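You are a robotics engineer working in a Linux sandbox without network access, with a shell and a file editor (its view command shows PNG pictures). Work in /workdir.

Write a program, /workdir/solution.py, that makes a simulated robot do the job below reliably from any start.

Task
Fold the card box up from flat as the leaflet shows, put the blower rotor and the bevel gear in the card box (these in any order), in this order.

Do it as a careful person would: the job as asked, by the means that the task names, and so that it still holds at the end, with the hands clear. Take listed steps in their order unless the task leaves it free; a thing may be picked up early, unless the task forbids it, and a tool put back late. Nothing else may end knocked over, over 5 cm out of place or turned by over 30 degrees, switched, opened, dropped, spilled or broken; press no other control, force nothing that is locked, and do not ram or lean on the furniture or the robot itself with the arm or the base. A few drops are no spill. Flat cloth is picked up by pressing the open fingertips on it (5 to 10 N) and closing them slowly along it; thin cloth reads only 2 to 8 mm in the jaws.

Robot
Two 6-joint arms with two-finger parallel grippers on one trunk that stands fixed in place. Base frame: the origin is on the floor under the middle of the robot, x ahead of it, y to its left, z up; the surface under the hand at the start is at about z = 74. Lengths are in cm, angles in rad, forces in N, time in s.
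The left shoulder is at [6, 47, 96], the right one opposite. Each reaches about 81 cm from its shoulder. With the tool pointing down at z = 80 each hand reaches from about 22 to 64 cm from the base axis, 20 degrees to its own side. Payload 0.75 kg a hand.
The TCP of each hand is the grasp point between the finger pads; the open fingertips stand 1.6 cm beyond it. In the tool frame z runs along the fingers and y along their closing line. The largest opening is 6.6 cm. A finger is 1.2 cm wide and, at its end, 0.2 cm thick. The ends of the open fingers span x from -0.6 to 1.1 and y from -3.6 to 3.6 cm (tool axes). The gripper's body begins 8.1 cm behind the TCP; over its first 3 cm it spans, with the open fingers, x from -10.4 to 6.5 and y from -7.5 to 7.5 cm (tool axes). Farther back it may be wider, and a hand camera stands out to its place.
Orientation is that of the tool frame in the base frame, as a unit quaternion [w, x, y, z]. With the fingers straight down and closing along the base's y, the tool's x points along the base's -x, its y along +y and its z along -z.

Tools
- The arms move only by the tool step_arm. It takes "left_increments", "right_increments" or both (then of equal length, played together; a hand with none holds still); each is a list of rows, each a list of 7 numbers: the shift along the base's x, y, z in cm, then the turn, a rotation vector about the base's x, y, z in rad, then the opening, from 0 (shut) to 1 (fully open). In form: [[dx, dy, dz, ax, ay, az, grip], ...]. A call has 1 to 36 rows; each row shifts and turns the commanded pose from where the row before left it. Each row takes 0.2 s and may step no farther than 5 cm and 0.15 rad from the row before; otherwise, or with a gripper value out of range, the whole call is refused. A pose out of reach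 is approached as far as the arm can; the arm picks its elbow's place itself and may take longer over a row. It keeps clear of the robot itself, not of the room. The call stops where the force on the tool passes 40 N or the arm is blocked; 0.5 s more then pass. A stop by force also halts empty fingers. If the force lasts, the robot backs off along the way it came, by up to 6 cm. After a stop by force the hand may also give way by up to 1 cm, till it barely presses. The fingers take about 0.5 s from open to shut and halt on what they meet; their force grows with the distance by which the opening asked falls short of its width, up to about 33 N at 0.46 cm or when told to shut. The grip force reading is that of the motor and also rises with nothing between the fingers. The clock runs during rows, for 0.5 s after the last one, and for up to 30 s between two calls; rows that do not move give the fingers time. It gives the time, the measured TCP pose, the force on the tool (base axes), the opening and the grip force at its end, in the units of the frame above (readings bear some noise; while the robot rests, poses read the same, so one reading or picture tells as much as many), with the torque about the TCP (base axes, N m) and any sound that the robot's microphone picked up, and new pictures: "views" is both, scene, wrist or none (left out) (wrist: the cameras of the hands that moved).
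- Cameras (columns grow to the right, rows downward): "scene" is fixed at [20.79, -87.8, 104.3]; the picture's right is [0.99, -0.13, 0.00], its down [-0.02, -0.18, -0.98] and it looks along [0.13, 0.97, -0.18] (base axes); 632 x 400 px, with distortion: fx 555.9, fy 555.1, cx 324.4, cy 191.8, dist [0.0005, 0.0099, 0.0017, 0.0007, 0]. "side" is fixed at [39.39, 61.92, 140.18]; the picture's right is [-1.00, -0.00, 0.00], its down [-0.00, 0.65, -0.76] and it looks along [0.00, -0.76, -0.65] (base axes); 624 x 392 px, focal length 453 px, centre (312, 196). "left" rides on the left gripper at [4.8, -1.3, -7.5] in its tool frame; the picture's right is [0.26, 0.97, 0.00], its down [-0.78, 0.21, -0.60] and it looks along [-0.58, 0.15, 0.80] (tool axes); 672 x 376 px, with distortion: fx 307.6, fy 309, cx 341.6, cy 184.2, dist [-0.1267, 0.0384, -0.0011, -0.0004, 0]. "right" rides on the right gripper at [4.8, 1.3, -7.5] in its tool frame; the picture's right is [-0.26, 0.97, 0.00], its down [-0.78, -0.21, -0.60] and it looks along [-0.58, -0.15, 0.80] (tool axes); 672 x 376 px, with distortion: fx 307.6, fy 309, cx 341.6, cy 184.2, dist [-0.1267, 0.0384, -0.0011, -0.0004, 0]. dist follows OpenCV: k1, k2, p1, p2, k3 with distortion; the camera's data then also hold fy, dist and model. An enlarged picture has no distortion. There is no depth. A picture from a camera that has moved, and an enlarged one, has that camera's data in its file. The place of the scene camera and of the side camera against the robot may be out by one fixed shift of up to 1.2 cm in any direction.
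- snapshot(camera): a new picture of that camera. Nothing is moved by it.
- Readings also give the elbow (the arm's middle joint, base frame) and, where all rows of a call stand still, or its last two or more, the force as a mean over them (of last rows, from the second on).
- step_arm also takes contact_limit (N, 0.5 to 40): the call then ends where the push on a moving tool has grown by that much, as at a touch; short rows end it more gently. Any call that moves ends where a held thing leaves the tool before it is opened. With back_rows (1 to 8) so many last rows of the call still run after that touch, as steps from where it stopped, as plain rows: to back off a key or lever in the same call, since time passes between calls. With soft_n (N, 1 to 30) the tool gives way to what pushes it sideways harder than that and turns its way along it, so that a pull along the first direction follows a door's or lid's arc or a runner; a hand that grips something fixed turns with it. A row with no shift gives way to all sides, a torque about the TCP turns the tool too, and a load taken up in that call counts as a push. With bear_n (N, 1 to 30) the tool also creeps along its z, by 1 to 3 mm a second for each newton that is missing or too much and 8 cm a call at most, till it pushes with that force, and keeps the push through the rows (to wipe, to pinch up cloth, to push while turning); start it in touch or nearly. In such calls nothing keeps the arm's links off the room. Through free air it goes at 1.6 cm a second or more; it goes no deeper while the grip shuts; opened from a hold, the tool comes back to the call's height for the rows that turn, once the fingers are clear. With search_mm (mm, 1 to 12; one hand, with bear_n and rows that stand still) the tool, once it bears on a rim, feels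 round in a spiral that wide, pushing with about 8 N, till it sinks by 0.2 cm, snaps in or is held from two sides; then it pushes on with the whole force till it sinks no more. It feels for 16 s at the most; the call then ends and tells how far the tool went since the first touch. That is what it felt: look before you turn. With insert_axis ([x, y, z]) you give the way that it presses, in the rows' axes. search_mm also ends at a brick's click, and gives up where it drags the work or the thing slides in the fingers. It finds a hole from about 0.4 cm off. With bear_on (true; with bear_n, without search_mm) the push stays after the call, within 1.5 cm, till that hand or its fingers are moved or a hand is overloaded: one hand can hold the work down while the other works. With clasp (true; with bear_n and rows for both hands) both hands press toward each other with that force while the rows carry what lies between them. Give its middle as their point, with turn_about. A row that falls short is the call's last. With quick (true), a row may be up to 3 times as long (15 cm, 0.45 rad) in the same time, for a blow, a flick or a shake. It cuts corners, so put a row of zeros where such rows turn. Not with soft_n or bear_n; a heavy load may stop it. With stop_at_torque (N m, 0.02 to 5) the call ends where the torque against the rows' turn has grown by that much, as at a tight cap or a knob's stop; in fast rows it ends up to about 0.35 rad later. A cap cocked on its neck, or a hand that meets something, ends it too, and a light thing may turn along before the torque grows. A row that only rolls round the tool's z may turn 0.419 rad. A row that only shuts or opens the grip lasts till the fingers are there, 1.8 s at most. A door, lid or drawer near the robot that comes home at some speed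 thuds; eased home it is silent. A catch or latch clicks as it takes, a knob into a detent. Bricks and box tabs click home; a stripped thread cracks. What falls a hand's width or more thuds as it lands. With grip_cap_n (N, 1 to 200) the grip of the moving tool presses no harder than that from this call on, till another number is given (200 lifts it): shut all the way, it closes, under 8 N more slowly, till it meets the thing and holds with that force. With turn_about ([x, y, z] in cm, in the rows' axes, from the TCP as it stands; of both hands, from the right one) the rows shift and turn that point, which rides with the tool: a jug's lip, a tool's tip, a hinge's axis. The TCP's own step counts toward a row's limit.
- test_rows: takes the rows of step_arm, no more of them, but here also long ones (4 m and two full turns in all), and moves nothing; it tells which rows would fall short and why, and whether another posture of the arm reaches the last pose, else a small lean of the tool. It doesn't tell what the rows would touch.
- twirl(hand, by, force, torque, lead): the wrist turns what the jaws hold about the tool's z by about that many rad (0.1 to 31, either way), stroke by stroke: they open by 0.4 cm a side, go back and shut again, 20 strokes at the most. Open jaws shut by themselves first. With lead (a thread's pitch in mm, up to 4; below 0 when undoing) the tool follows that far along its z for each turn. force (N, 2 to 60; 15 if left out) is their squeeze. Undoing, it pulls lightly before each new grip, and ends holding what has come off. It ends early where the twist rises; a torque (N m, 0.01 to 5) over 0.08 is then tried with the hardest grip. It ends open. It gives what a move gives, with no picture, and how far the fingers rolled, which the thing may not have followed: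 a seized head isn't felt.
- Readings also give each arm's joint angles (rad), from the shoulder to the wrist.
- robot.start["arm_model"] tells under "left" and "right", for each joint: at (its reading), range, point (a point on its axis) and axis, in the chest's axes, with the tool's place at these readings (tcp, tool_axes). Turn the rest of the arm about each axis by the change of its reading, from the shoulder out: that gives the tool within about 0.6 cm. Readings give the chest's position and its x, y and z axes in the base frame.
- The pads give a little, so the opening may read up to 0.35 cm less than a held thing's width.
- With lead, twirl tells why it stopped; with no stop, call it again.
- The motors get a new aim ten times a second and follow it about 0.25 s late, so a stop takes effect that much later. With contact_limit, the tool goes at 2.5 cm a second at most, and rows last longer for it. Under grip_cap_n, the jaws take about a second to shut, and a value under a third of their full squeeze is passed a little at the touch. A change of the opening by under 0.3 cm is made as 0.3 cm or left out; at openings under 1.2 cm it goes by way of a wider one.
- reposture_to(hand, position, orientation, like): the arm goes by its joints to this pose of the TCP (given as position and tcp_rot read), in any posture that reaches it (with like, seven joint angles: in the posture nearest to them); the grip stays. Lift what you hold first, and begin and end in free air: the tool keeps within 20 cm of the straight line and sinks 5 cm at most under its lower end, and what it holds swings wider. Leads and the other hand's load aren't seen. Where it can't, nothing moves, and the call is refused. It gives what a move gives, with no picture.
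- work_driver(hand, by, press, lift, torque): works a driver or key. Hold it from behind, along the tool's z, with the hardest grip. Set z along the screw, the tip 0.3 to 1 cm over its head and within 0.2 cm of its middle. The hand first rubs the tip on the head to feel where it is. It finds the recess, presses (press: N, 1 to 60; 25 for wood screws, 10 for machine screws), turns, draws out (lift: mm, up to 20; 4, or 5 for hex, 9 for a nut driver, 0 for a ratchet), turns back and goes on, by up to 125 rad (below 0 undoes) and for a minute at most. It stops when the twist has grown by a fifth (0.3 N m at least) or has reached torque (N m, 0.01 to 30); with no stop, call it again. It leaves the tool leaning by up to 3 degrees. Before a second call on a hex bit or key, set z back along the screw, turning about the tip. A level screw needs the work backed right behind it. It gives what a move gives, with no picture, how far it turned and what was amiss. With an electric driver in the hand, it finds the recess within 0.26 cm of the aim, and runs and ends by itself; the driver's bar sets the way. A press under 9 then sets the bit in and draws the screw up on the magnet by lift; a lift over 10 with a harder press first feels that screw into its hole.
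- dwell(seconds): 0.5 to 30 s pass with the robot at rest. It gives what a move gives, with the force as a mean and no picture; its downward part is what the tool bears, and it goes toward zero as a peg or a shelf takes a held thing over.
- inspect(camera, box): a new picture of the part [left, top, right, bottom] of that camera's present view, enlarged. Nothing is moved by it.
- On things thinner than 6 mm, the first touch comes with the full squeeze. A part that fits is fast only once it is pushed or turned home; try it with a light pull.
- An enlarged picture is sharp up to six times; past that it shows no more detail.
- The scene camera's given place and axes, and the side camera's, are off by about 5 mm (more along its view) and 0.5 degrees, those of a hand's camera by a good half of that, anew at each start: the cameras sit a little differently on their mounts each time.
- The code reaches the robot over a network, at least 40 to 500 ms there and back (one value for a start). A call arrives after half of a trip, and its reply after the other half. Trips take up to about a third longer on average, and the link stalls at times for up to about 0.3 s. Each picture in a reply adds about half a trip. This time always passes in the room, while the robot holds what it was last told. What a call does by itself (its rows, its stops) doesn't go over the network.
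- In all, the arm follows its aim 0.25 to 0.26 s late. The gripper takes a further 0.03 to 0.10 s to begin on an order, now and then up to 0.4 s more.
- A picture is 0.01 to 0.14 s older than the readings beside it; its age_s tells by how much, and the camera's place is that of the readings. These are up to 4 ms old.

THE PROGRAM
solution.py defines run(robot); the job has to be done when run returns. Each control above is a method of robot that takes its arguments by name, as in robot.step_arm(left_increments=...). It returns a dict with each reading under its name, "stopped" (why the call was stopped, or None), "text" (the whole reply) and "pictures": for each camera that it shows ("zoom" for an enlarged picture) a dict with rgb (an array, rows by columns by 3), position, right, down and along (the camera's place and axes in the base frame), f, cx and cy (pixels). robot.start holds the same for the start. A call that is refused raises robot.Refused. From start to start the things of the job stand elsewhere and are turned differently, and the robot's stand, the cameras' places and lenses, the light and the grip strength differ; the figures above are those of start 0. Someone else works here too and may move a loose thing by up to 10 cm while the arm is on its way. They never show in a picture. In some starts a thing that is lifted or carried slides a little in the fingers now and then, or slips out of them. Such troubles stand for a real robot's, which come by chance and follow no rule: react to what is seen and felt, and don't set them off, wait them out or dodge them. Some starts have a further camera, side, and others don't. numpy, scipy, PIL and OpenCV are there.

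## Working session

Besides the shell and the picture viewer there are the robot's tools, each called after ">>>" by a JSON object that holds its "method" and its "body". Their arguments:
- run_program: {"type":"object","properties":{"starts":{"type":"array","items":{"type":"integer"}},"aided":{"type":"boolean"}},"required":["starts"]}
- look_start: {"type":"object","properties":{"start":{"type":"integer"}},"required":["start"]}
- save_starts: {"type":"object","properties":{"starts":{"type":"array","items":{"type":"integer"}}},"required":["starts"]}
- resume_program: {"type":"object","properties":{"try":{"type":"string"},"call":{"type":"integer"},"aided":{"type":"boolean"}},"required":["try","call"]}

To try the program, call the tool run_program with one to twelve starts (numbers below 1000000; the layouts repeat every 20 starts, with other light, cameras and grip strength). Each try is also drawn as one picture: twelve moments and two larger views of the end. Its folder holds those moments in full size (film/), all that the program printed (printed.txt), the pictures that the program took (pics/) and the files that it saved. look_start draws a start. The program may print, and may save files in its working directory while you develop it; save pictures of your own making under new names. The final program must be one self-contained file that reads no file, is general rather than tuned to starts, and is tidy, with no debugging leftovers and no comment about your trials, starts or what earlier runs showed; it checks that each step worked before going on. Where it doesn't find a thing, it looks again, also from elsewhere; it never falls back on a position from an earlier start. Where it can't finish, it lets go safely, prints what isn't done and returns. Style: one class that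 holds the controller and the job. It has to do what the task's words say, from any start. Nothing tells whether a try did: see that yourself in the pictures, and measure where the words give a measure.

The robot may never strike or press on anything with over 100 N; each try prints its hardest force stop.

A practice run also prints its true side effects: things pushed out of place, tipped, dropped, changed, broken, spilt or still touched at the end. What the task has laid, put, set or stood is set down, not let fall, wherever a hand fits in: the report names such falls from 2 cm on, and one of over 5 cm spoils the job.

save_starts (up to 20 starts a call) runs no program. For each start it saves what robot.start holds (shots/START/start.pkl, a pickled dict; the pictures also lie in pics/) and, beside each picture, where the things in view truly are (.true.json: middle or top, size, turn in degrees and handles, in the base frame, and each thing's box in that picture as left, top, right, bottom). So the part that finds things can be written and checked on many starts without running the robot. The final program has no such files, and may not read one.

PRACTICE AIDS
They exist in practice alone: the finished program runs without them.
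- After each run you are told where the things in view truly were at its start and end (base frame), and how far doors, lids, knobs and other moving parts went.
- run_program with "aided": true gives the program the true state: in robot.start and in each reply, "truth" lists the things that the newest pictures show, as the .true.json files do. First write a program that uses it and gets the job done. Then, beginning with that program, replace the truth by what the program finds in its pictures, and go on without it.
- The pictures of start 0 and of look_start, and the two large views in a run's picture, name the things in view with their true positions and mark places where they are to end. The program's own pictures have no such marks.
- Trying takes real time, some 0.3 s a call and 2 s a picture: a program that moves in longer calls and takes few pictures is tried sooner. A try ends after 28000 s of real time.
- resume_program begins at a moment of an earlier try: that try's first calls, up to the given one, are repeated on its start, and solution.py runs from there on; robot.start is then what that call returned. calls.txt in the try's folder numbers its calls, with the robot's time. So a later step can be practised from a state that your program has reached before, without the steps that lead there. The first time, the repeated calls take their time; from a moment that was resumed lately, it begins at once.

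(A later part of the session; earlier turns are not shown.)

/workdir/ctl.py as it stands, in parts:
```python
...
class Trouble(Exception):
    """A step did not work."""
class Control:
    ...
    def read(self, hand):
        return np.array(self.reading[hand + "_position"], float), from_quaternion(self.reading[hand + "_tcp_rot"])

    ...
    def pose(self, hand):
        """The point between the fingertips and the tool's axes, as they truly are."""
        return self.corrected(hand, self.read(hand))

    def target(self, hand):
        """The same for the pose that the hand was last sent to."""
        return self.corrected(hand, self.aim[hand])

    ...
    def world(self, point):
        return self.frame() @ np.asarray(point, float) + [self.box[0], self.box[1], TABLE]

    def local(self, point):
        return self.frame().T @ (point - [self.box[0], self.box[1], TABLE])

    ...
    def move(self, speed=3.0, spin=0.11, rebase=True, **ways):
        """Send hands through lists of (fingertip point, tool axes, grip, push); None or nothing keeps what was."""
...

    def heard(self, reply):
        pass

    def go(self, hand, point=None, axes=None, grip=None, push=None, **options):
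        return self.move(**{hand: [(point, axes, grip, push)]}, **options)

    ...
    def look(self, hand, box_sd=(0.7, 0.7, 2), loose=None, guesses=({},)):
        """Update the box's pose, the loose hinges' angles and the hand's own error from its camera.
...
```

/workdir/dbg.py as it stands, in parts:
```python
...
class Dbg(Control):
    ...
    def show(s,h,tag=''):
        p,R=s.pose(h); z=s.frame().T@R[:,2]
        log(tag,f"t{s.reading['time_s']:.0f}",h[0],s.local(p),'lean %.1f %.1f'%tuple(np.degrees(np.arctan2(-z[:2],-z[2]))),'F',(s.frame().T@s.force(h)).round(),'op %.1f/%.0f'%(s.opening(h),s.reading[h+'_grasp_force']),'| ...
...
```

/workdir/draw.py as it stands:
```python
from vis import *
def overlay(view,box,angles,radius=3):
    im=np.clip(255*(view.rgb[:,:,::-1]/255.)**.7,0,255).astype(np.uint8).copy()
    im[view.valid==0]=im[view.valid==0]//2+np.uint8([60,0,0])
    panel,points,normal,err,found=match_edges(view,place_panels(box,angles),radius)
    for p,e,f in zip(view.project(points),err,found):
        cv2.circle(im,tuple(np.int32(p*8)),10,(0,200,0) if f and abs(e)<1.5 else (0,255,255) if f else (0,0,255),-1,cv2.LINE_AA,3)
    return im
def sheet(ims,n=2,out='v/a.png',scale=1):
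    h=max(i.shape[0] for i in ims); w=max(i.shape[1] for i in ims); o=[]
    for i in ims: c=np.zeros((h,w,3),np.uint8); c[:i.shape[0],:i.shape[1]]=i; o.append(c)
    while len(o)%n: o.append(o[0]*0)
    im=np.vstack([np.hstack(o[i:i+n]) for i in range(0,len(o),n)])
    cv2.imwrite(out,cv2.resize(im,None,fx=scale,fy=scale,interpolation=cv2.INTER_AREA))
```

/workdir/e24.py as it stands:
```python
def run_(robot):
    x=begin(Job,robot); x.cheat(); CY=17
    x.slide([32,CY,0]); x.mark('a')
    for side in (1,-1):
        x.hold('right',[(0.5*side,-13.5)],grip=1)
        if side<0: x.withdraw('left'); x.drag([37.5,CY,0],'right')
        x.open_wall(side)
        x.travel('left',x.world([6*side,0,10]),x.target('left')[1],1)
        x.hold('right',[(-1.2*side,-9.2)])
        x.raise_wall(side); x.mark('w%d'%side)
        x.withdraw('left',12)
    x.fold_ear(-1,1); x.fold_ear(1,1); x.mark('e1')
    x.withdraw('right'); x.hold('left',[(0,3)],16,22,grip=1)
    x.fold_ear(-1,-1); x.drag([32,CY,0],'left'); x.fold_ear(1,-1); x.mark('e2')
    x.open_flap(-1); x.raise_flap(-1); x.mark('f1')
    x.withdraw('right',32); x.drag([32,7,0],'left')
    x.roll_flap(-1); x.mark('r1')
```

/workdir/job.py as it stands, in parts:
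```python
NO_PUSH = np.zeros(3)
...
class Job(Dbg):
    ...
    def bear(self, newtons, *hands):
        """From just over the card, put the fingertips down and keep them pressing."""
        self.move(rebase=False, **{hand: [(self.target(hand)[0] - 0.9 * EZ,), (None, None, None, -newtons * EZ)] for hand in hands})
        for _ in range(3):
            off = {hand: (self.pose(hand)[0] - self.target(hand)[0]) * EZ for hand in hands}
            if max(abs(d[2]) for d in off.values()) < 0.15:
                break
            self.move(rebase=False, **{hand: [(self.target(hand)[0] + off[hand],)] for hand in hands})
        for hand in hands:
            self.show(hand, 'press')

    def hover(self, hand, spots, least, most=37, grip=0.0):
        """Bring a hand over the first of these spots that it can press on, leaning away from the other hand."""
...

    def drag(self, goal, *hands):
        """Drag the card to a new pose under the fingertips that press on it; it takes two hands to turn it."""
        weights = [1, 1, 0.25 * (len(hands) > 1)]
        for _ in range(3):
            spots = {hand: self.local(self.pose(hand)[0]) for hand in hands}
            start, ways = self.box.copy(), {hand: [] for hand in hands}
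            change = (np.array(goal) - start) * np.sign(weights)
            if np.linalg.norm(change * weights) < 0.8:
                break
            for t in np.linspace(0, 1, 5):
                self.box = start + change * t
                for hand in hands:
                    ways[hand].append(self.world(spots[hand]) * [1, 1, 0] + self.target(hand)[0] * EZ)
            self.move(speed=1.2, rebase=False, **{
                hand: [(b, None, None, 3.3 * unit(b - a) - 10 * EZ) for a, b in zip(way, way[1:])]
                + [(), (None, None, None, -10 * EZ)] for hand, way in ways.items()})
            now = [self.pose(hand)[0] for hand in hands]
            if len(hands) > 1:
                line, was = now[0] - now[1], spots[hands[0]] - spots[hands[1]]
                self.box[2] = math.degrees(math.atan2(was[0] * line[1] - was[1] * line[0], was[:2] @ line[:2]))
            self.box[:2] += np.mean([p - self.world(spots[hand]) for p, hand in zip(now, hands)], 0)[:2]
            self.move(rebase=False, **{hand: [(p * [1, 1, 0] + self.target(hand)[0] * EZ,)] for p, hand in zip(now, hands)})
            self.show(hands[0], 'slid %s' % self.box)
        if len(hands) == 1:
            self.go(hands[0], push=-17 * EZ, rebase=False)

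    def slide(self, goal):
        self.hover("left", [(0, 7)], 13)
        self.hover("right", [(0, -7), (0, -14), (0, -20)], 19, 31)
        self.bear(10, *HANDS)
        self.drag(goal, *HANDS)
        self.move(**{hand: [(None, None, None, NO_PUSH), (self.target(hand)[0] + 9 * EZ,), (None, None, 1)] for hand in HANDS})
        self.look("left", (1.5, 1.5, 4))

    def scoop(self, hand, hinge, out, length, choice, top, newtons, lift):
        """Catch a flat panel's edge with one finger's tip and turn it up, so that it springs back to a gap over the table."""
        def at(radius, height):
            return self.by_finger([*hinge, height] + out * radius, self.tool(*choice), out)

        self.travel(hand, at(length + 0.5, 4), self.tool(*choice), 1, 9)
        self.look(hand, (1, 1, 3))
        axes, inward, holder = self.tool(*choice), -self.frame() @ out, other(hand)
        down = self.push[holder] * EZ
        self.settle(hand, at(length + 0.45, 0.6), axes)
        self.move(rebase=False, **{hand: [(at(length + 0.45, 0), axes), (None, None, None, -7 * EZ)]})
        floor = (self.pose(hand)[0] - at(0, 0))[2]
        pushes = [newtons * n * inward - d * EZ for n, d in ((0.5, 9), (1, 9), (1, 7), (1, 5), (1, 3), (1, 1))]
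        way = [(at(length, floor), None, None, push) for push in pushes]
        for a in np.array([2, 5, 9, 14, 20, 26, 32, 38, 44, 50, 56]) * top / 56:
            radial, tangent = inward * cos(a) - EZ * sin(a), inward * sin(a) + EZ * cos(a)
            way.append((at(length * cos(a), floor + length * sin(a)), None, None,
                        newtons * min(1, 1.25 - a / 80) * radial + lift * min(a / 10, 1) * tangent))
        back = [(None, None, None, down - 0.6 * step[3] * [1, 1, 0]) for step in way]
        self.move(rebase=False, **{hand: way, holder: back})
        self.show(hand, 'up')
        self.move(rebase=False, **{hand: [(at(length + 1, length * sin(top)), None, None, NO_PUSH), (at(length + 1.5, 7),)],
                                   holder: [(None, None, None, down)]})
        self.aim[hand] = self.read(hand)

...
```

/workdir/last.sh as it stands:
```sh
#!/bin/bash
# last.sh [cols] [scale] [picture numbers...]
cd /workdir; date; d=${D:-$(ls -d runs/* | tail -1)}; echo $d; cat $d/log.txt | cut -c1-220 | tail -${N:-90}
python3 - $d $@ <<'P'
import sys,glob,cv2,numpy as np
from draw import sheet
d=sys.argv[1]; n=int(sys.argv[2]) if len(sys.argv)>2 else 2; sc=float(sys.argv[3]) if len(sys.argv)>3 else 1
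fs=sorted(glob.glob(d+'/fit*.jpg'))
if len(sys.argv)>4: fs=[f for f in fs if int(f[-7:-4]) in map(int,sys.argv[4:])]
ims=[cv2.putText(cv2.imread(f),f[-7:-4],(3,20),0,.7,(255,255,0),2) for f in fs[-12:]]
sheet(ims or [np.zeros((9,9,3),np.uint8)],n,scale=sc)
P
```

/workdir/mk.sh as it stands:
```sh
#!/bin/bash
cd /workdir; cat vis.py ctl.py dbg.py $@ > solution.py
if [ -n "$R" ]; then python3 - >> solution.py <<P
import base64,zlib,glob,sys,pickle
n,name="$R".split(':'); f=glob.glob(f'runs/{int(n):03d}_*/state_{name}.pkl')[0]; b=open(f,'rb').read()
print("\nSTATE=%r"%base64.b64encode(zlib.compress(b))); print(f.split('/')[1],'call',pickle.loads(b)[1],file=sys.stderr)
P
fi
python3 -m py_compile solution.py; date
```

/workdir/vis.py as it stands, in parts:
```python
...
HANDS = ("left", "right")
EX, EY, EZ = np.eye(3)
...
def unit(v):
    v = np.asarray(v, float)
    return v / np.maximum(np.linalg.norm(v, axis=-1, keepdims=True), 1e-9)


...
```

```bash
cd /workdir; N=130 ./last.sh 3 0.6
```

```text
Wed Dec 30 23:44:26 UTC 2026
runs/050_start10
axes left (90, 0, 13, 0.0)
 look1 l 0.99/1.00/110 box [34.91 14.48 -0.73] d [0.   0.   0.14] w [-2.6 -0.5  3.3] 
axes right (-90, 0, -19, -0.0)
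 look2 r 0.99/0.84/90 box [35.   14.73 -0.09] d [ 0.  0. -0.] w [-0.7  1.7 -2.1] 
     [ 0.01 -0.   -0.9 ] [35.03 22.36 75.79] [0. 0. 4.] [ 0.09  0.15 -0.72] [35.07  7.02 76.12] [-1. -2.  2.]
     [-0.35  0.29 -0.38] [35.05 22.37 75.77] [ 0. -1.  8.] [-0.35 -0.7  -1.1 ] [34.99  6.94 75.82] [4. 4. 9.]
     [-0.36  0.29 -0.38] [35.05 22.37 75.77] [ 0. -1. 11.] [-0.36 -0.72 -1.1 ] [34.98  6.92 75.81] [ 8. 10.  9.]
     [ 0.01 -0.01 -0.1 ] [35.05 22.37 75.76] [ 0. -0. 14.] [ 0.03  0.06 -0.13] [34.96  6.89 75.81] [ 0. -1. 11.]
press t19 l [-0.03  6.99  0.39] lean 0.2 12.8 F [ 0. -0. 14.] op 0.0/25 |  box[35.1 14.2  0. ] t0
press t19 r [-0.03 -6.95  0.43] lean 0.1 -19.0 F [ 0. -1. 11.] op 0.0/26 |  box[35.1 14.2  0. ] t0
     [-1.36  0.88  0.52] [34.04 23.02 75.8 ] [ 6. -6.  4.] [-1.93  1.68  0.39] [34.57  7.21 75.83] [ 0. -7. 13.]
     [-0.76  0.55 -0.  ] [33.09 23.72 75.81] [ 6. -5.  5.] [-1.4   0.63 -0.01] [33.86  7.71 75.81] [ 5. -1. 13.]
     [-0.76  0.55 -0.  ] [32.34 24.3  75.81] [ 4. -4.  7.] [-0.78  0.51 -0.01] [33.12  8.15 75.79] [ 2. -8. 13.]
     [-0.76  0.55 -0.  ] [31.69 24.83 75.83] [ 6. -4.  5.] [-0.76  0.54  0.01] [32.45  8.6  75.78] [  0. -10.  16.]
     [-0.  0. -0.] [31.45 25.01 75.83] [ 1. -2.  6.] [-0.  0.  0.] [32.12  8.77 75.8 ] [ 1. -7. 13.]
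     [ 0.93 -0.45  0.26] [31.45 24.99 75.81] [-4.  3.  7.] [ 1.1  -0.97 -0.12] [32.07  8.76 75.79] [ 4.  1. 13.]
     [-0.75  0.21 -0.01] [31.4  24.98 75.81] [ 3. -3.  5.] [ 1.21 -0.62  0.82] [31.97  8.59 75.81] [ 5. 11.  7.]
slid [31.74 16.98  2.85] t26 l [-0.05  7.37  0.44] lean 1.1 12.7 F [ 3. -3.  5.] op 0.0/25 |  box[32.4 16.   1. ] t0
```

```bash
cd /workdir; python3 - <<'E'
s=open('ctl.py').read()
s=s.replace('''    def heard(self''','''    def anchor(self, hand, axes=1):
        """Take the place where a pressing hand has stuck as its aim, along these axes. Returns how far off it was."""
        miss = (self.pose(hand)[0] - self.target(hand)[0]) * axes
        self.aim[hand] = self.aim[hand][0] + miss, self.aim[hand][1]
        self.ahead[hand] = self.ahead[hand] - np.r_[miss, 0, 0, 0]
        return np.linalg.norm(miss)

    def heard(self''')
open('ctl.py','w').write(s)
s=open('job.py').read()
a=s.index("        for _ in range(3):\n            off ="); b=s.index("        for hand in hands:\n            self.show(hand, 'press')")
s=s[:a]+'''        for _ in range(3):
            if max([self.anchor(hand, EZ) for hand in hands]) < 0.1:
                break
            self.move(rebase=False, **{hand: [()] for hand in hands})
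'''+s[b:]
a=s.index("    def drag("); b=s.index("    def scoop(")
s=s[:a]+'''    def drag(self, goal, *hands):
        """Drag the card to a new pose under the fingertips that press on it; it takes two hands to turn it."""
        spots = {hand: self.local(self.pose(hand)[0]) for hand in hands}
        start, ways = self.box.copy(), {hand: [] for hand in hands}
        change = (np.array(goal) - start) * [1, 1, len(hands) > 1]
        if np.linalg.norm(change * [1, 1, 0.25]) < 1.3:
            return
        for t in np.linspace(0, 1, 5):
            self.box = start + change * t + np.r_[0.6 * unit(change[:2]), 0] * t
            for hand in hands:
                ways[hand].append(self.world(spots[hand]) * [1, 1, 0] + self.target(hand)[0] * EZ)
        self.move(speed=0.9, rebase=False, **{
            hand: [(None, None, None, -10 * EZ)] + [(b, None, None, 3.3 * unit(b - a) - 10 * EZ) for a, b in zip(way, way[1:])]
            + [(), (None, None, None, -10 * EZ)] for hand, way in ways.items()})
        self.box = start + change
        for hand in hands:
            self.anchor(hand)
            self.show(hand, 'slid %s' % self.box)
        if len(hands) == 1:
            self.go(hands[0], push=-17 * EZ, rebase=False)

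    def slide(self, goal):
        for _ in range(3):
            self.hover("left", [(0, 7)], 13)
            self.hover("right", [(0, -7), (0, -14), (0, -20)], 19, 31)
            self.bear(10, *HANDS)
            self.drag(goal, *HANDS)
            self.move(**{hand: [(None, None, None, NO_PUSH), (self.target(hand)[0] + 9 * EZ,), (None, None, 1)] for hand in HANDS})
            self.look("left", (1.5, 1.5, 4))
            if np.linalg.norm((goal - self.box) * [1, 1, 0.3]) < 2:
                return
        raise Trouble("the card would not slide into place")

'''+s[b:]
open('job.py','w').write(s)
E
./mk.sh job.py e24.py
```

```text
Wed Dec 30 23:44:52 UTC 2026
```

>>> {"method": "run_program", "body": {"starts": [10], "aided": true}}

```text
start 10: the program ran to its end; ended at 270 s after 157 calls; force stops 1, the hardest at 40 N; side effects: om box is still touched; om box right inner is still touched; picture: runs/051_start10/film.png
truly, at the start (base frame, cm): card box middle [35.0, 14.2, 74.1], turned -90.0 degrees; blower rotor middle [31.6, -16.5, 75.7], turned -112.0 degrees; card box inside top [35.4, 14.2, 74.3], turned -90.0 degrees; bevel gear middle [39.0, -19.6, 75.6], turned -112.0 degrees; card box left back ear middle [44.8, 27.6, 74.1], turned to 0.0 degrees (shut 90.0, open 0.0); card box left outer wall middle [35.1, 28.2, 74.1], turned to 0.0 degrees (shut 90.0, open 0.0); card box left wall top middle [35.1, 31.7, 74.1], turned to 0.0 degrees (shut 90.0, open 0.0); card box back wall middle [44.9, 14.2, 74.1], turned to 0.0 degrees (shut 90.0, open 0.0); card box left inner wall middle [35.1, 35.1, 74.1], turned to 0.0 degrees (shut 90.0, open 0.0); card box right inner wall middle [35.0, -6.7, 74.1], turned to 0.0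 degrees (shut 90.0, open 0.0); order tray middle [35.3, -18.0, 74.6], turned -112.0 degrees; card box right wall top middle [35.0, -3.3, 74.1], turned to 0.0 degrees (shut 90.0, open 0.0); card box right outer wall middle [35.0, 0.2, 74.1], turned to 0.0 degrees (shut 90.0, open 0.0); card box left front ear middle [25.4, 27.7, 74.1], turned to 0.0 degrees (shut 90.0, open 0.0); card box right front ear middle [25.3, 0.7, 74.1], turned to 0.0 degrees (shut 90.0, open 0.0); card box right back ear middle [44.7, 0.7, 74.1], turned to 0.0 degrees (shut 90.0, open 0.0)
truly, at the end (base frame, cm): card box middle [32.1, 6.6, 74.1], turned -87.0 degrees; blower rotor middle [31.6, -16.5, 75.7], turned -112.0 degrees; card box inside top [32.5, 6.6, 74.3], turned -87.0 degrees; bevel gear middle [39.0, -19.6, 75.6], turned -112.0 degrees; card box right wall top middle [32.6, -2.2, 80.4], turned to 26.2 degrees (shut 90.0, open 0.0); card box right inner wall middle [32.4, 1.1, 80.8], turned to 45.3 degrees (shut 90.0, open 0.0); card box right outer wall middle [32.7, -3.3, 77.2], turned to 106.7 degrees (shut 90.0, open 0.0); card box right back ear middle [38.8, -1.5, 77.8], turned to 134.9 degrees (shut 90.0, open 0.0); card box front wall middle [23.9, 6.1, 76.9], turned to 60.5 degrees (shut 90.0, open 0.0); card box right front ear middle [26.3, -2.1, 77.8], turned to 135.6 degrees (shut 90.0, open 0.0); card box back wall middle [40.3, 7.0, 76.9], turned to 60.6 degrees (shut 90.0, open 0.0); card box left outer wall middle [31.4, 20.5, 74.2], turned to 0.3 degrees (shut 90.0, open 0.0); card box left front ear middle [23.5, 19.6, 76.9], turned to 5.1 degrees (shut 90.0, open 0.0); card box left back ear middle [39.5, 20.5, 76.8], turned to 1.0 degrees (shut 90.0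, open 0.0); card box left wall top middle [31.2, 24.0, 74.2], turned to 0.8 degrees (shut 90.0, open 0.0); card box left inner wall middle [31.0, 27.4, 74.3], turned to 0.9 degrees (shut 90.0, open 0.0)
truly, parts that move: card box left back ear turns from 90 (shut) to 0 (open) degrees: 0 at the start, -7.9 to 1.5 on the way, 1 at the end; card box left outer wall turns from 90 (shut) to 0 (open) degrees: 0 at the start, 0 to 0.3 on the way, 0.3 at the end; card box left wall top turns from 90 (shut) to 0 (open) degrees: 0 at the start, -0.1 to 1.3 on the way, 0.8 at the end; card box back wall turns from 90 (shut) to 0 (open) degrees: 0 at the start, 0 to 139.6 on the way, 60.6 at the end; card box left inner wall turns from 90 (shut) to 0 (open) degrees: 0 at the start, 0 to 1.3 on the way, 0.9 at the end; card box right inner wall turns from 90 (shut) to 0 (open) degrees: 0 at the start, 0 to 58.8 on the way, 45.3 at the end; card box right wall top turns from 90 (shut) to 0 (open) degrees: 0 at the start, 0 to 34 on the way, 26.2 at the end; card box right outer wall turns from 90 (shut) to 0 (open) degrees: 0 at the start, 0 to 106.7 on the way, 106.7 at the end
```

```bash
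cd /workdir; N=130 ./last.sh 3 0.6
```

```text
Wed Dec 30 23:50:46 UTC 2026
runs/051_start10
axes right (-90, 0, -28, -0.0)
 look4 r 0.99/0.93/85 box [32.24 16.38  0.9 ] d [ 0.    0.   -0.01] w [-0.   2.5 -1.9] 
press t30 r [  0.43 -13.4    0.48] lean 0.5 -28.3 F [ 6.  8. 13.] op 6.6/0 |  box[32.1 16.   1. ] t0
axes left (90, 9, 8)
 look5 l 0.99/0.86/114 box [32.32 16.28  1.1 ] d [0.   0.   0.14] w [-2.4 -0.2  3.3] 
up t42 l [ 6.58 -8.45  5.6 ] lean 11.0 7.6 F [14. -3.  1.] op 6.6/1 | B50 box[30.9 15.8  4. ] t0
 look6 l 0.98/0.75/133 0.98/0.76/131 0.98/0.77/130 box [31.15 16.18  4.44] d [0.   0.   0.18] w [-2.3  0.   3.1] B20
scooped t43 l [11.98 -9.8   8.65] lean 9.2 8.2 F [-6.  7.  1.] op 6.6/0 | B21 box[30.9 15.8  4. ] t0
axes right (-90, 0, -28, -0.0)
 look7 r 0.99/1.00/92 box [31.05 16.17  4.1 ] d [ 0.    0.   -0.04] w [-0.5  2.4 -1.9] B20
press t54 r [-1.31 -9.3   0.46] lean 0.9 -28.6 F [ 6.  8. 14.] op 0.0/22 | B21 box[31.  15.7  4. ] t0
axes left (90, 14, 12)
 look8 l 0.99/0.78/87 box [31.07 16.03  3.89] d [0.   0.   0.05] w [-2.1 -0.2  3.1] B20
56.96 t62 l [ 6.11 -2.45  5.42] lean 14.7 12.7 F [11. -3. -2.] op 6.6/1 | B61 box[30.9 15.5  5. ] t0
     miss [-0.16  0.05  0.49] [-0.24 -0.16 -0.04]
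100.98 t64 l [ 1.42 -2.42  5.93] lean 16.3 11.5 F [ 9. -2. -2.] op 6.6/0 | B112 box[30.9 15.5  5. ] t0
     miss [-1.24  0.08  0.05] [-0.23 -0.16 -0.04]
145.00 t66 l [-0.77 -2.47  4.48] lean 14.5 12.3 F [ 3.  0. 13.] op 6.6/0 | B140 rb-8 lb-8 box[30.8 15.6  5. ] t0
     miss [-0.29  0.03  0.5 ] [-0.21 -0.14 -0.04]
80.25 t68 l [ 4.48 -2.57  6.12] lean 13.8 12.8 F [-5.  4.  1.] op 6.6/0 | B78 rb-1 lb-1 box[30.8 15.6  5. ] t0
     miss [ 0.05 -0.07  0.27] [-0.24 -0.13 -0.04]
 look9 l 0.86/0.60/92 0.98/0.88/134 0.98/0.88/134 box [30.83 15.87  4.29] d [0.   0.   0.08] w [-2.1  0.4  3.1] B70
swept t69 l [ 6.56 -2.38  9.7 ] lean 14.5 12.7 F [-0.  1. -4.] op 6.6/0 | B72 rb-1 lb-1 box[30.8 15.6  5. ] t0
MARK w1 call 43
axes right (-90, 0, -28, -0.0)
 look10 r 0.99/1.00/87 box [31.01 15.97  4.61] d [ 0.    0.   -0.03] w [-0.3  2.8 -1.9] B70
press t81 r [ -0.56 -13.45   0.4 ] lean 0.6 -27.7 F [-1. -1. 19.] op 6.6/0 | B72 rb-1 lb-1 box[30.9 15.7  5. ] t0
slid [37.5  17.    4.61] t86 r [ -0.19 -13.08   0.46] lean 0.5 -27.2 F [-6. -4. 14.] op 6.6/0 | B72 rb-1 lb-1 box[36.9 17.1  6. ] t0
axes left (90, -9, 8)
 look11 l 0.99/0.99/84 box [37.11 17.36  6.04] d [ 0.  0. -0.] w [-2.4  0.7  3. ] B70
up t98 l [-7.22 -8.84  5.29] lean -9.0 7.0 F [-11.   6.   0.] op 6.6/1 | F48 B72 rb-1 lb-1 Ro2 box[37.8 16.6  2. ] t2
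 look12 l 0.99/0.80/84 0.99/0.80/82 0.99/0.80/82 box [38.14 16.98  2.46] d [0.   0.   0.09] w [-2.5  0.6  3.2] F18 B70
scooped t100 l [-11.28  -9.96   7.92] lean -10.0 8.4 F [ 2. -3. -2.] op 6.6/0 | F20 B72 rb-1 lb-1 box[37.8 16.6  3. ] t0
axes right (-90, 0, -28, -0.0)
 look13 r 0.99/0.90/83 box [38.23 17.42  2.35] d [ 0.    0.   -0.16] w [-0.7  2.5 -1.9] F18 B70
press t112 r [ 0.71 -9.89  0.31] lean 1.7 -27.2 F [-6. -9. 22.] op 0.0/26 | F20 B72 rb-1 lb-1 box[37.9 16.5  2. ] t0
axes left (90, -14, 12)
 look14 l 0.99/0.76/65 box [38.07 16.86  2.29] d [0.   0.   0.07] w [-2.6  0.2  3.3] F19 B70
56.00 t117 l [-6.04 -2.8   5.1 ] lean -14.7 13.1 F [-6.  1. -5.] op 6.6/1 | F63 B72 rb-1 lb-1 box[37.9 16.5  2. ] t0
     miss [ 0.32 -0.3   0.22] [-0.4  -0.76 -0.02]
100.50 t119 l [-2.06 -2.29  5.95] lean -14.8 12.6 F [-8.  5.  0.] op 6.6/0 | F103 B72 rb-1 lb-1 Ro1 box[38.5 16.6 -1. ] t0
     miss [0.64 0.21 0.06] [-0.49 -0.68 -0.02]
145.00 t121 l [ 0.67 -2.46  4.34] lean -14.5 12.8 F [-8.  5. 12.] op 6.6/1 | F139 B72 rf-7 lf-7 rb-1 lb-1 box[38.5 16.6 -1. ] t0
     miss [0.19 0.04 0.36] [-0.47 -0.68 -0.03]
80.25 t124 l [-4.44 -2.39  5.93] lean -14.0 12.5 F [ 3. -4. -3.] op 6.6/0 | F77 B72 rf-1 lf-1 rb-1 lb-1 box[38.5 16.6 -1. ] t0
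     miss [-0.01  0.11  0.08] [-0.48 -0.69 -0.02]
 look15 l 0.75/0.34/52 0.99/0.84/84 0.98/0.84/84 box [38.68 16.8  -1.26] d [ 0.  0. -0.] w [-3.   0.2  3.3] F69 B70
swept t125 l [-6.82 -2.88  9.48] lean -14.5 12.0 F [-1.  0. -4.] op 6.6/0 | F72 B72 rf-1 lf-1 rb-1 lb-1 box[38.5 16.6 -1. ] t0
MARK w-1 call 76
axes left (90, 0, 15, 0.0)
 look16 l 0.98/0.84/37 box [38.14 16.82 -1.63] d [0.   0.   0.09] w [-2.7 -0.3  3.4] F70 B70 lf-1
beside t134 l [-10.25  13.26   3.24] lean 0.2 14.9 F [ 1. -1.  2.] op 0.0/26 | F72 B72 rf-1 lf-1 rb-1 lb-1 box[38.5 16.7 -1. ] t0
ear peak t138 l [-6.78  6.49  3.01] lean 1.4 14.9 F [ 2. -0.  2.] op 0.0/25 | F94 B72 rf-1 lf5 rb-1 lb-1 Ro1 Lt1 Li1 box[39.3 16.7 -5. ] t0
 look17 l 0.98/0.92/47 0.99/0.90/46 0.83/0.27/25 box [39.3  16.97 -7.19] d [ 0.    0.   -0.04] w [-2.7 -0.1  3.5] F70 B70 lf6
ear t141 l [-6.89 11.84  9.7 ] lean -1.2 14.9 F [-1. -1. -4.] op 6.6/0 | F72 B72 rf-1 lf6 rb-1 lb-1 Ro1 Lt1 Li1 box[39.7 16.8 -7. ] t0
axes left (90, 0, 15, 0.0)
 look18 l 0.98/0.88/56 box [39.65 16.88 -6.81] d [ 0.   0.  -0.1] w [-3.  -0.2  3.4] F70 B69 lf6 lb-2
beside t148 l [10.12 13.32  3.17] lean 0.1 15.3 F [-0. -1.  2.] op 0.0/26 | F72 B72 rf-1 lf6 rb-1 lb-1 Ro1 Lt1 Li1 box[39.7 16.8 -7. ] t0
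ear peak t151 l [7.04 6.64 3.45] lean -1.5 15.4 F [-6.  3.  1.] op 0.0/25 | F72 B98 rf-1 lf6 rb-1 lb2 Ro1 Lt1 Li1 box[39.5 16.8 -6. ] t0
 look19 l 0.99/0.94/79 0.99/0.93/77 0.93/0.65/66 box [39.06 16.97 -4.36] d [ 0.    0.   -0.12] w [-2.9 -0.3  3.4] F70 B70 lf6 lb1
ear t154 l [ 5.69 12.42  9.91] lean 0.6 15.1 F [-0. -1. -4.] op 6.6/0 | F72 B72 rf-1 lf5 rb-1 lb1 Ro0 Lt1 Li1 box[39.3 16.8 -4. ] t0
MARK e1 call 91
axes left (90, 0, 16, 0.0)
 look20 l 0.99/0.96/88 box [39.54 17.4  -4.69] d [ 0.    0.   -0.03] w [-2.8  0.1  3.4] F70 B70 lf6 lb1
press t166 l [-0.2   3.04  0.23] lean 0.2 15.6 F [ 1. -1. 21.] op 6.6/0 | F71 B72 rf-1 lf5 rb-1 lb1 Lt1 Li1 box[39.8 17.4 -4. ] t0
axes right (-90, 0, -15, -0.0)
 look21 r 0.98/0.84/31 box [39.33 17.87 -4.03] d [ 0.    0.   -0.07] w [-1.   2.5 -2. ] F70 B70 lf6 lb1
beside t172 r [-10.01 -13.29   3.28] lean -0.0 -14.9 F [-0. -1.  3.] op 0.0/25 | F71 B72 rf-1 lf5 rb-1 lb1 Lt1 Li1 box[39.8 17.4 -4. ] t0
ear peak t176 r [-7.14 -6.22  3.6 ] lean 0.3 -15.5 F [ -4. -11.   1.] op 0.0/25 | F47 B72 rf172 lf5 rb-1 lb1 Lt1 Li1 box[40.9 18.6 -1. ] t0
 look22 r 0.83/0.47/25 0.89/0.43/27 0.98/0.57/46 box [40.14 18.99  0.49] d [ 0.    0.   -0.07] w [-1.5  3.  -2.1] F58 B70 rf84 lf6 lb1
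ear t178 r [ -6.3  -13.24   9.79] lean -0.9 -14.2 F [ 2.  4. -3.] op 6.6/0 | F56 B72 rf91 lf5 rb-1 lb1 Lt1 Li1 box[40.9 18.6 -1. ] t0
slid [32.   17.    0.49] t183 l [-0.59  2.72  0.25] lean 2.1 15.5 F [ 0.  1. 11.] op 6.5/0 | F57 B71 rf91 lf5 rb-1 lb1 Lt1 Li1 box[32.8 16.6  2. ] t0
axes right (-90, 0, -15, -0.0)
 look23 r 0.98/0.82/66 box [32.87 17.08  2.34] d [ 0.    0.   -0.21] w [-1.1  2.3 -2.1] F58 B69 rf84 lf6 rb-2 lb1
beside t190 r [ 10.18 -13.24   3.11] lean -0.2 -15.1 F [0. 1. 2.] op 0.0/23 | F57 B71 rf91 lf5 rb-1 lb1 Lt1 Li1 box[32.8 16.7  2. ] t0
  # ['right hand out of reach, approached as far as the arm can: row 12 (row 12: joint 2 at its end (1 is at the shoulder); short by 1.0 cm and 0.0 rad)']
ear peak t193 r [ 6.1  -7.09  3.87] lean -1.1 -15.7 F [ -7. -10.   2.] op 0.0/23 | F57 B60 rf91 lf5 rb151 lb1 Lt1 Li1 box[32.7 16.7  2. ] t0
 look24 r 0.94/0.64/61 0.96/0.62/64 0.98/0.59/71 box [32.74 17.18  2.16] d [ 0.    0.   -0.14] w [-1.2  1.9 -2.1] F58 B68 rf84 lf6 rb73 lb1
ear t196 r [  3.47 -13.2    9.54] lean 0.4 -14.4 F [ 3.  3. -3.] op 6.6/0 | F57 B60 rf91 lf5 rb79 lb1 Lt1 Li1 box[32.7 16.8  2. ] t0
MARK e2 call 114
axes right (0, 0, -9)
 look25 r 0.98/0.97/29 box [32.59 16.93  2.64] d [0.   0.   0.06] w [-1.   1.7 -2.1] F58 B68 rf84 lf6 rb73 lb1
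up t209 r [ -1.15 -16.69   7.41] lean -0.1 -11.5 F [ 0. -1. -4.] op 6.6/0 | F57 B60 rf91 lf5 rb79 lb1 Rt3 Ri2 Lt1 Li1 box[32.7 17.   3. ] t0
 look26 r 0.98/0.90/36 0.98/0.88/35 box [32.59 17.24  3.11] d [0.   0.   0.09] w [-0.9  1.6 -2.1] F58 B68 rf84 lf6 rb73 lb1 Ro1 Rt2 Ri1
scooped t210 r [ -0.29 -22.2    7.23] lean 0.1 -9.4 F [ 4.  5. -3.] op 6.6/0 | F57 B60 rf91 lf5 rb79 lb1 Rt3 Ri2 Lt1 Li1 box[32.7 17.   3. ] t0
axes right (0, 0, -9)
 look27 r 0.98/0.93/27 box [32.51 17.25  3.26] d [0.   0.   0.08] w [-0.7  1.5 -2.1] F58 B68 rf84 lf6 rb73 lb1 Ro1 Rt2 Ri1
up t220 r [ -0.41 -17.48   7.05] lean -0.6 -11.4 F [ 0. -2. -4.] op 6.6/0 | F57 B60 rf91 lf5 rb79 lb1 Ro18 Rt18 Ri15 Lt1 Li1 box[32.7 17.3  4. ] t0
 look28 r 0.98/0.93/27 0.98/0.87/26 box [32.7  17.6   4.21] d [0.   0.   0.08] w [-0.8  1.3 -2.1] F58 B68 rf84 lf6 rb73 lb1 Ro2 Rt5 Ri2
scooped t222 r [ -0.66 -22.41   6.98] lean -0.3 -9.4 F [ 5.  6. -2.] op 6.6/0 | F57 B60 rf91 lf5 rb79 lb1 Ro2 Rt5 Ri3 Lt1 Li1 box[32.7 17.3  4. ] t0
axes right (0, 0, -14)
 look29 r 0.98/0.88/29 box [32.65 17.42  3.96] d [0.   0.   0.05] w [-0.7  1.3 -2.1] F58 B68 rf84 lf6 rb73 lb1 Ro2 Rt6 Ri2
29.95 t227 r [  0.06 -18.45   5.91] lean -0.3 -14.2 F [-1. -2. -3.] op 6.6/0 | F57 B60 rf91 lf5 rb79 lb1 Ro14 Rt15 Ri12 Lt1 Li1 box[32.7 17.4  4. ] t0
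     miss [ 0.06 -0.2  -0.16] [-0.19  0.43 -0.  ]
58.98 t229 r [  0.01 -13.43  11.1 ] lean -0.6 -14.7 F [-4. -8. -1.] op 6.6/0 | F57 B60 rf91 lf5 rb79 lb1 Ro46 Rt16 Ri12 Lt1 Li1 box[32.7 17.4  4. ] t0
     miss [0.01 0.26 0.39] [-0.19  0.43 -0.  ]
88.00 t231 r [-0.12 -7.88 13.07] lean -0.3 -14.9 F [ -6. -11.  -1.] op 6.6/0 | F57 B60 rf91 lf5 rb82 lb1 Ro76 Rt14 Ri11 Lt1 Li1 box[32.7 17.4  4. ] t0
     miss [-0.12  0.28  0.51] [-0.2   0.43 -0.  ]
48.90 t235 r [ -0.2  -15.53   9.14] lean 0.0 -14.3 F [ 5.  8. -2.] op 6.6/0 | F57 B60 rf91 lf5 rb79 lb1 Ro42 Rt8 Ri6 Lt1 Li1 box[32.7 17.4  4. ] t0
     miss [-0.2   0.01 -0.23] [-0.2   0.43 -0.01]
 look30 r 0.98/0.72/36 0.98/0.74/39 box [32.62 17.61  4.25] d [ 0.    0.   -0.03] w [-0.9  1.2 -2.1] F58 B68 rf84 lf6 rb73 lb1 Ro36 Rt7 Ri3
raised t236 r [ -0.11 -18.55  11.39] lean -0.3 -13.9 F [ 0.  1. -4.] op 6.6/0 | F57 B60 rf91 lf5 rb79 lb1 Ro35 Rt7 Ri5 Lt1 Li1 box[32.7 17.4  4. ] t0
MARK f1 call 137
slid [32.    7.    4.25] t246 l [-1.22  2.4   0.21] lean 2.5 15.2 F [-0.  3.  9.] op 6.6/0 | F57 B60 rf90 lf5 rb78 lb1 Ro33 Rt6 Ri5 Lt1 Li1 box[32.1  6.5  3. ] t0
axes right (0, 0, -6)
 look31 r 0.92/0.20/4 box [32.87  6.31  5.82] d [ 0.    0.   -0.01] w [-0.9  1.3 -2.1] F58 B68 rf84 lf6 rb73 lb1 Ro35 Rt7 Ri2
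rise t256 r [  0.41 -17.73  10.56] lean -0.4 -6.2 F [-3. -5.  3.] op 5.5/0 | F57 B60 rf90 lf5 rb78 lb1 Ro53 Rt20 Ri16 Lt1 Li1 box[32.1  6.6  3. ] t0
rise t257 r [  0.12 -13.77  11.04] lean 0.0 -5.7 F [-4. -5.  1.] op 5.5/0 | F57 B60 rf90 lf5 rb81 lb1 Ro75 Rt17 Ri13 Lt1 Li1 box[32.1  6.6  3. ] t0
roll t259 r [-0.7  -9.66 10.02] lean 0.2 -7.2 F [-5. -7.  2.] op 5.5/0 | F58 B60 rf106 lf5 rb106 lb1 Ro98 Rt15 Ri12 Lt1 Li1 box[32.1  6.6  3. ] t0
roll t261 r [-0.56 -8.48  8.32] lean -0.1 -7.3 F [-4. -5.  4.] op 5.5/1 | F58 B61 rf117 lf5 rb118 lb1 Ro102 Rt27 Ri18 Lt1 Li1 box[32.1  6.6  3. ] t0
roll t263 r [-0.55 -7.87  6.94] lean -0.3 -7.4 F [ 2.  3. 11.] op 5.5/2 | F59 B62 rf126 lf5 rb127 lb1 Ro104 Rt34 Ri32 Lt1 Li1 box[32.1  6.6  3. ] t0
roll t265 r [-0.49 -7.53  6.45] lean -0.8 -8.5 F [ 1.  6. 17.] op 5.4/3 | F61 B63 rf130 lf5 rb131 lb1 Ro106 Rt26 Ri46 Lt1 Li1 box[32.1  6.6  3. ] t0
roll t266 r [-0.49 -7.1   6.3 ] lean -1.3 -9.8 F [ 1. 11. 26.] op 4.6/6 | F61 B63 rf132 lf5 rb133 lb1 Ro106 Rt24 Ri51 Lt1 Li1 box[32.1  6.6  3. ] t0
MARK roll-1 call 155
pinch t268 r [-0.48 -6.82  6.33] lean -1.7 -10.3 F [-7. -1. 25.] op 3.6/14 | F61 B62 rf131 lf5 rb131 lb1 Ro105 Rt19 Ri59 Lt1 Li1 box[32.1  6.6  3. ] t0
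  # ['stopped in row 1 (left hand): the force on the tool passed its limit at 40 N (the readings are from after the stop); the commanded pose is now the measured one']
~^^^^^^^^^^^^^^^^
  File "solution.py", line 911, in run_
    x.roll_flap(-1); x.mark('r1')
    ~~~~~~~~~~~^^^^
  File "solution.py", line 890, in roll_flap
    self.go(hand, self.world([0, (11.1 - width / 2) * end, 2.8]), axes, width / OPEN, NO_PUSH, rebase=False); self.show(hand, 'pinch')
    ~~~~~~~^^^^^^^^^^^^^^^^^^^^^^^^^^^^^^^^^^^^^^^^^^^^^^^^^^^^^^^^^^^^^^^^^^^^^^^^^^^^^^^^^^^^^^^^^^^^^^^^^
  File "solution.py", line 496, in go
    return self.move(**{hand: [(point, axes, grip, push)]}, **options)
           ~~~~~~~~~^^^^^^^^^^^^^^^^^^^^^^^^^^^^^^^^^^^^^^^^^^^^^^^^^^
  File "solution.py", line 478, in move
    raise Trouble("a move was stopped")
<run_path>.Trouble: a move was stopped
```

```bash
cd /workdir; N=1 ./last.sh 3 0.65 25 31 32 33 34 36
```

```text
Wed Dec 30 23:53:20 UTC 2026
runs/051_start10
```

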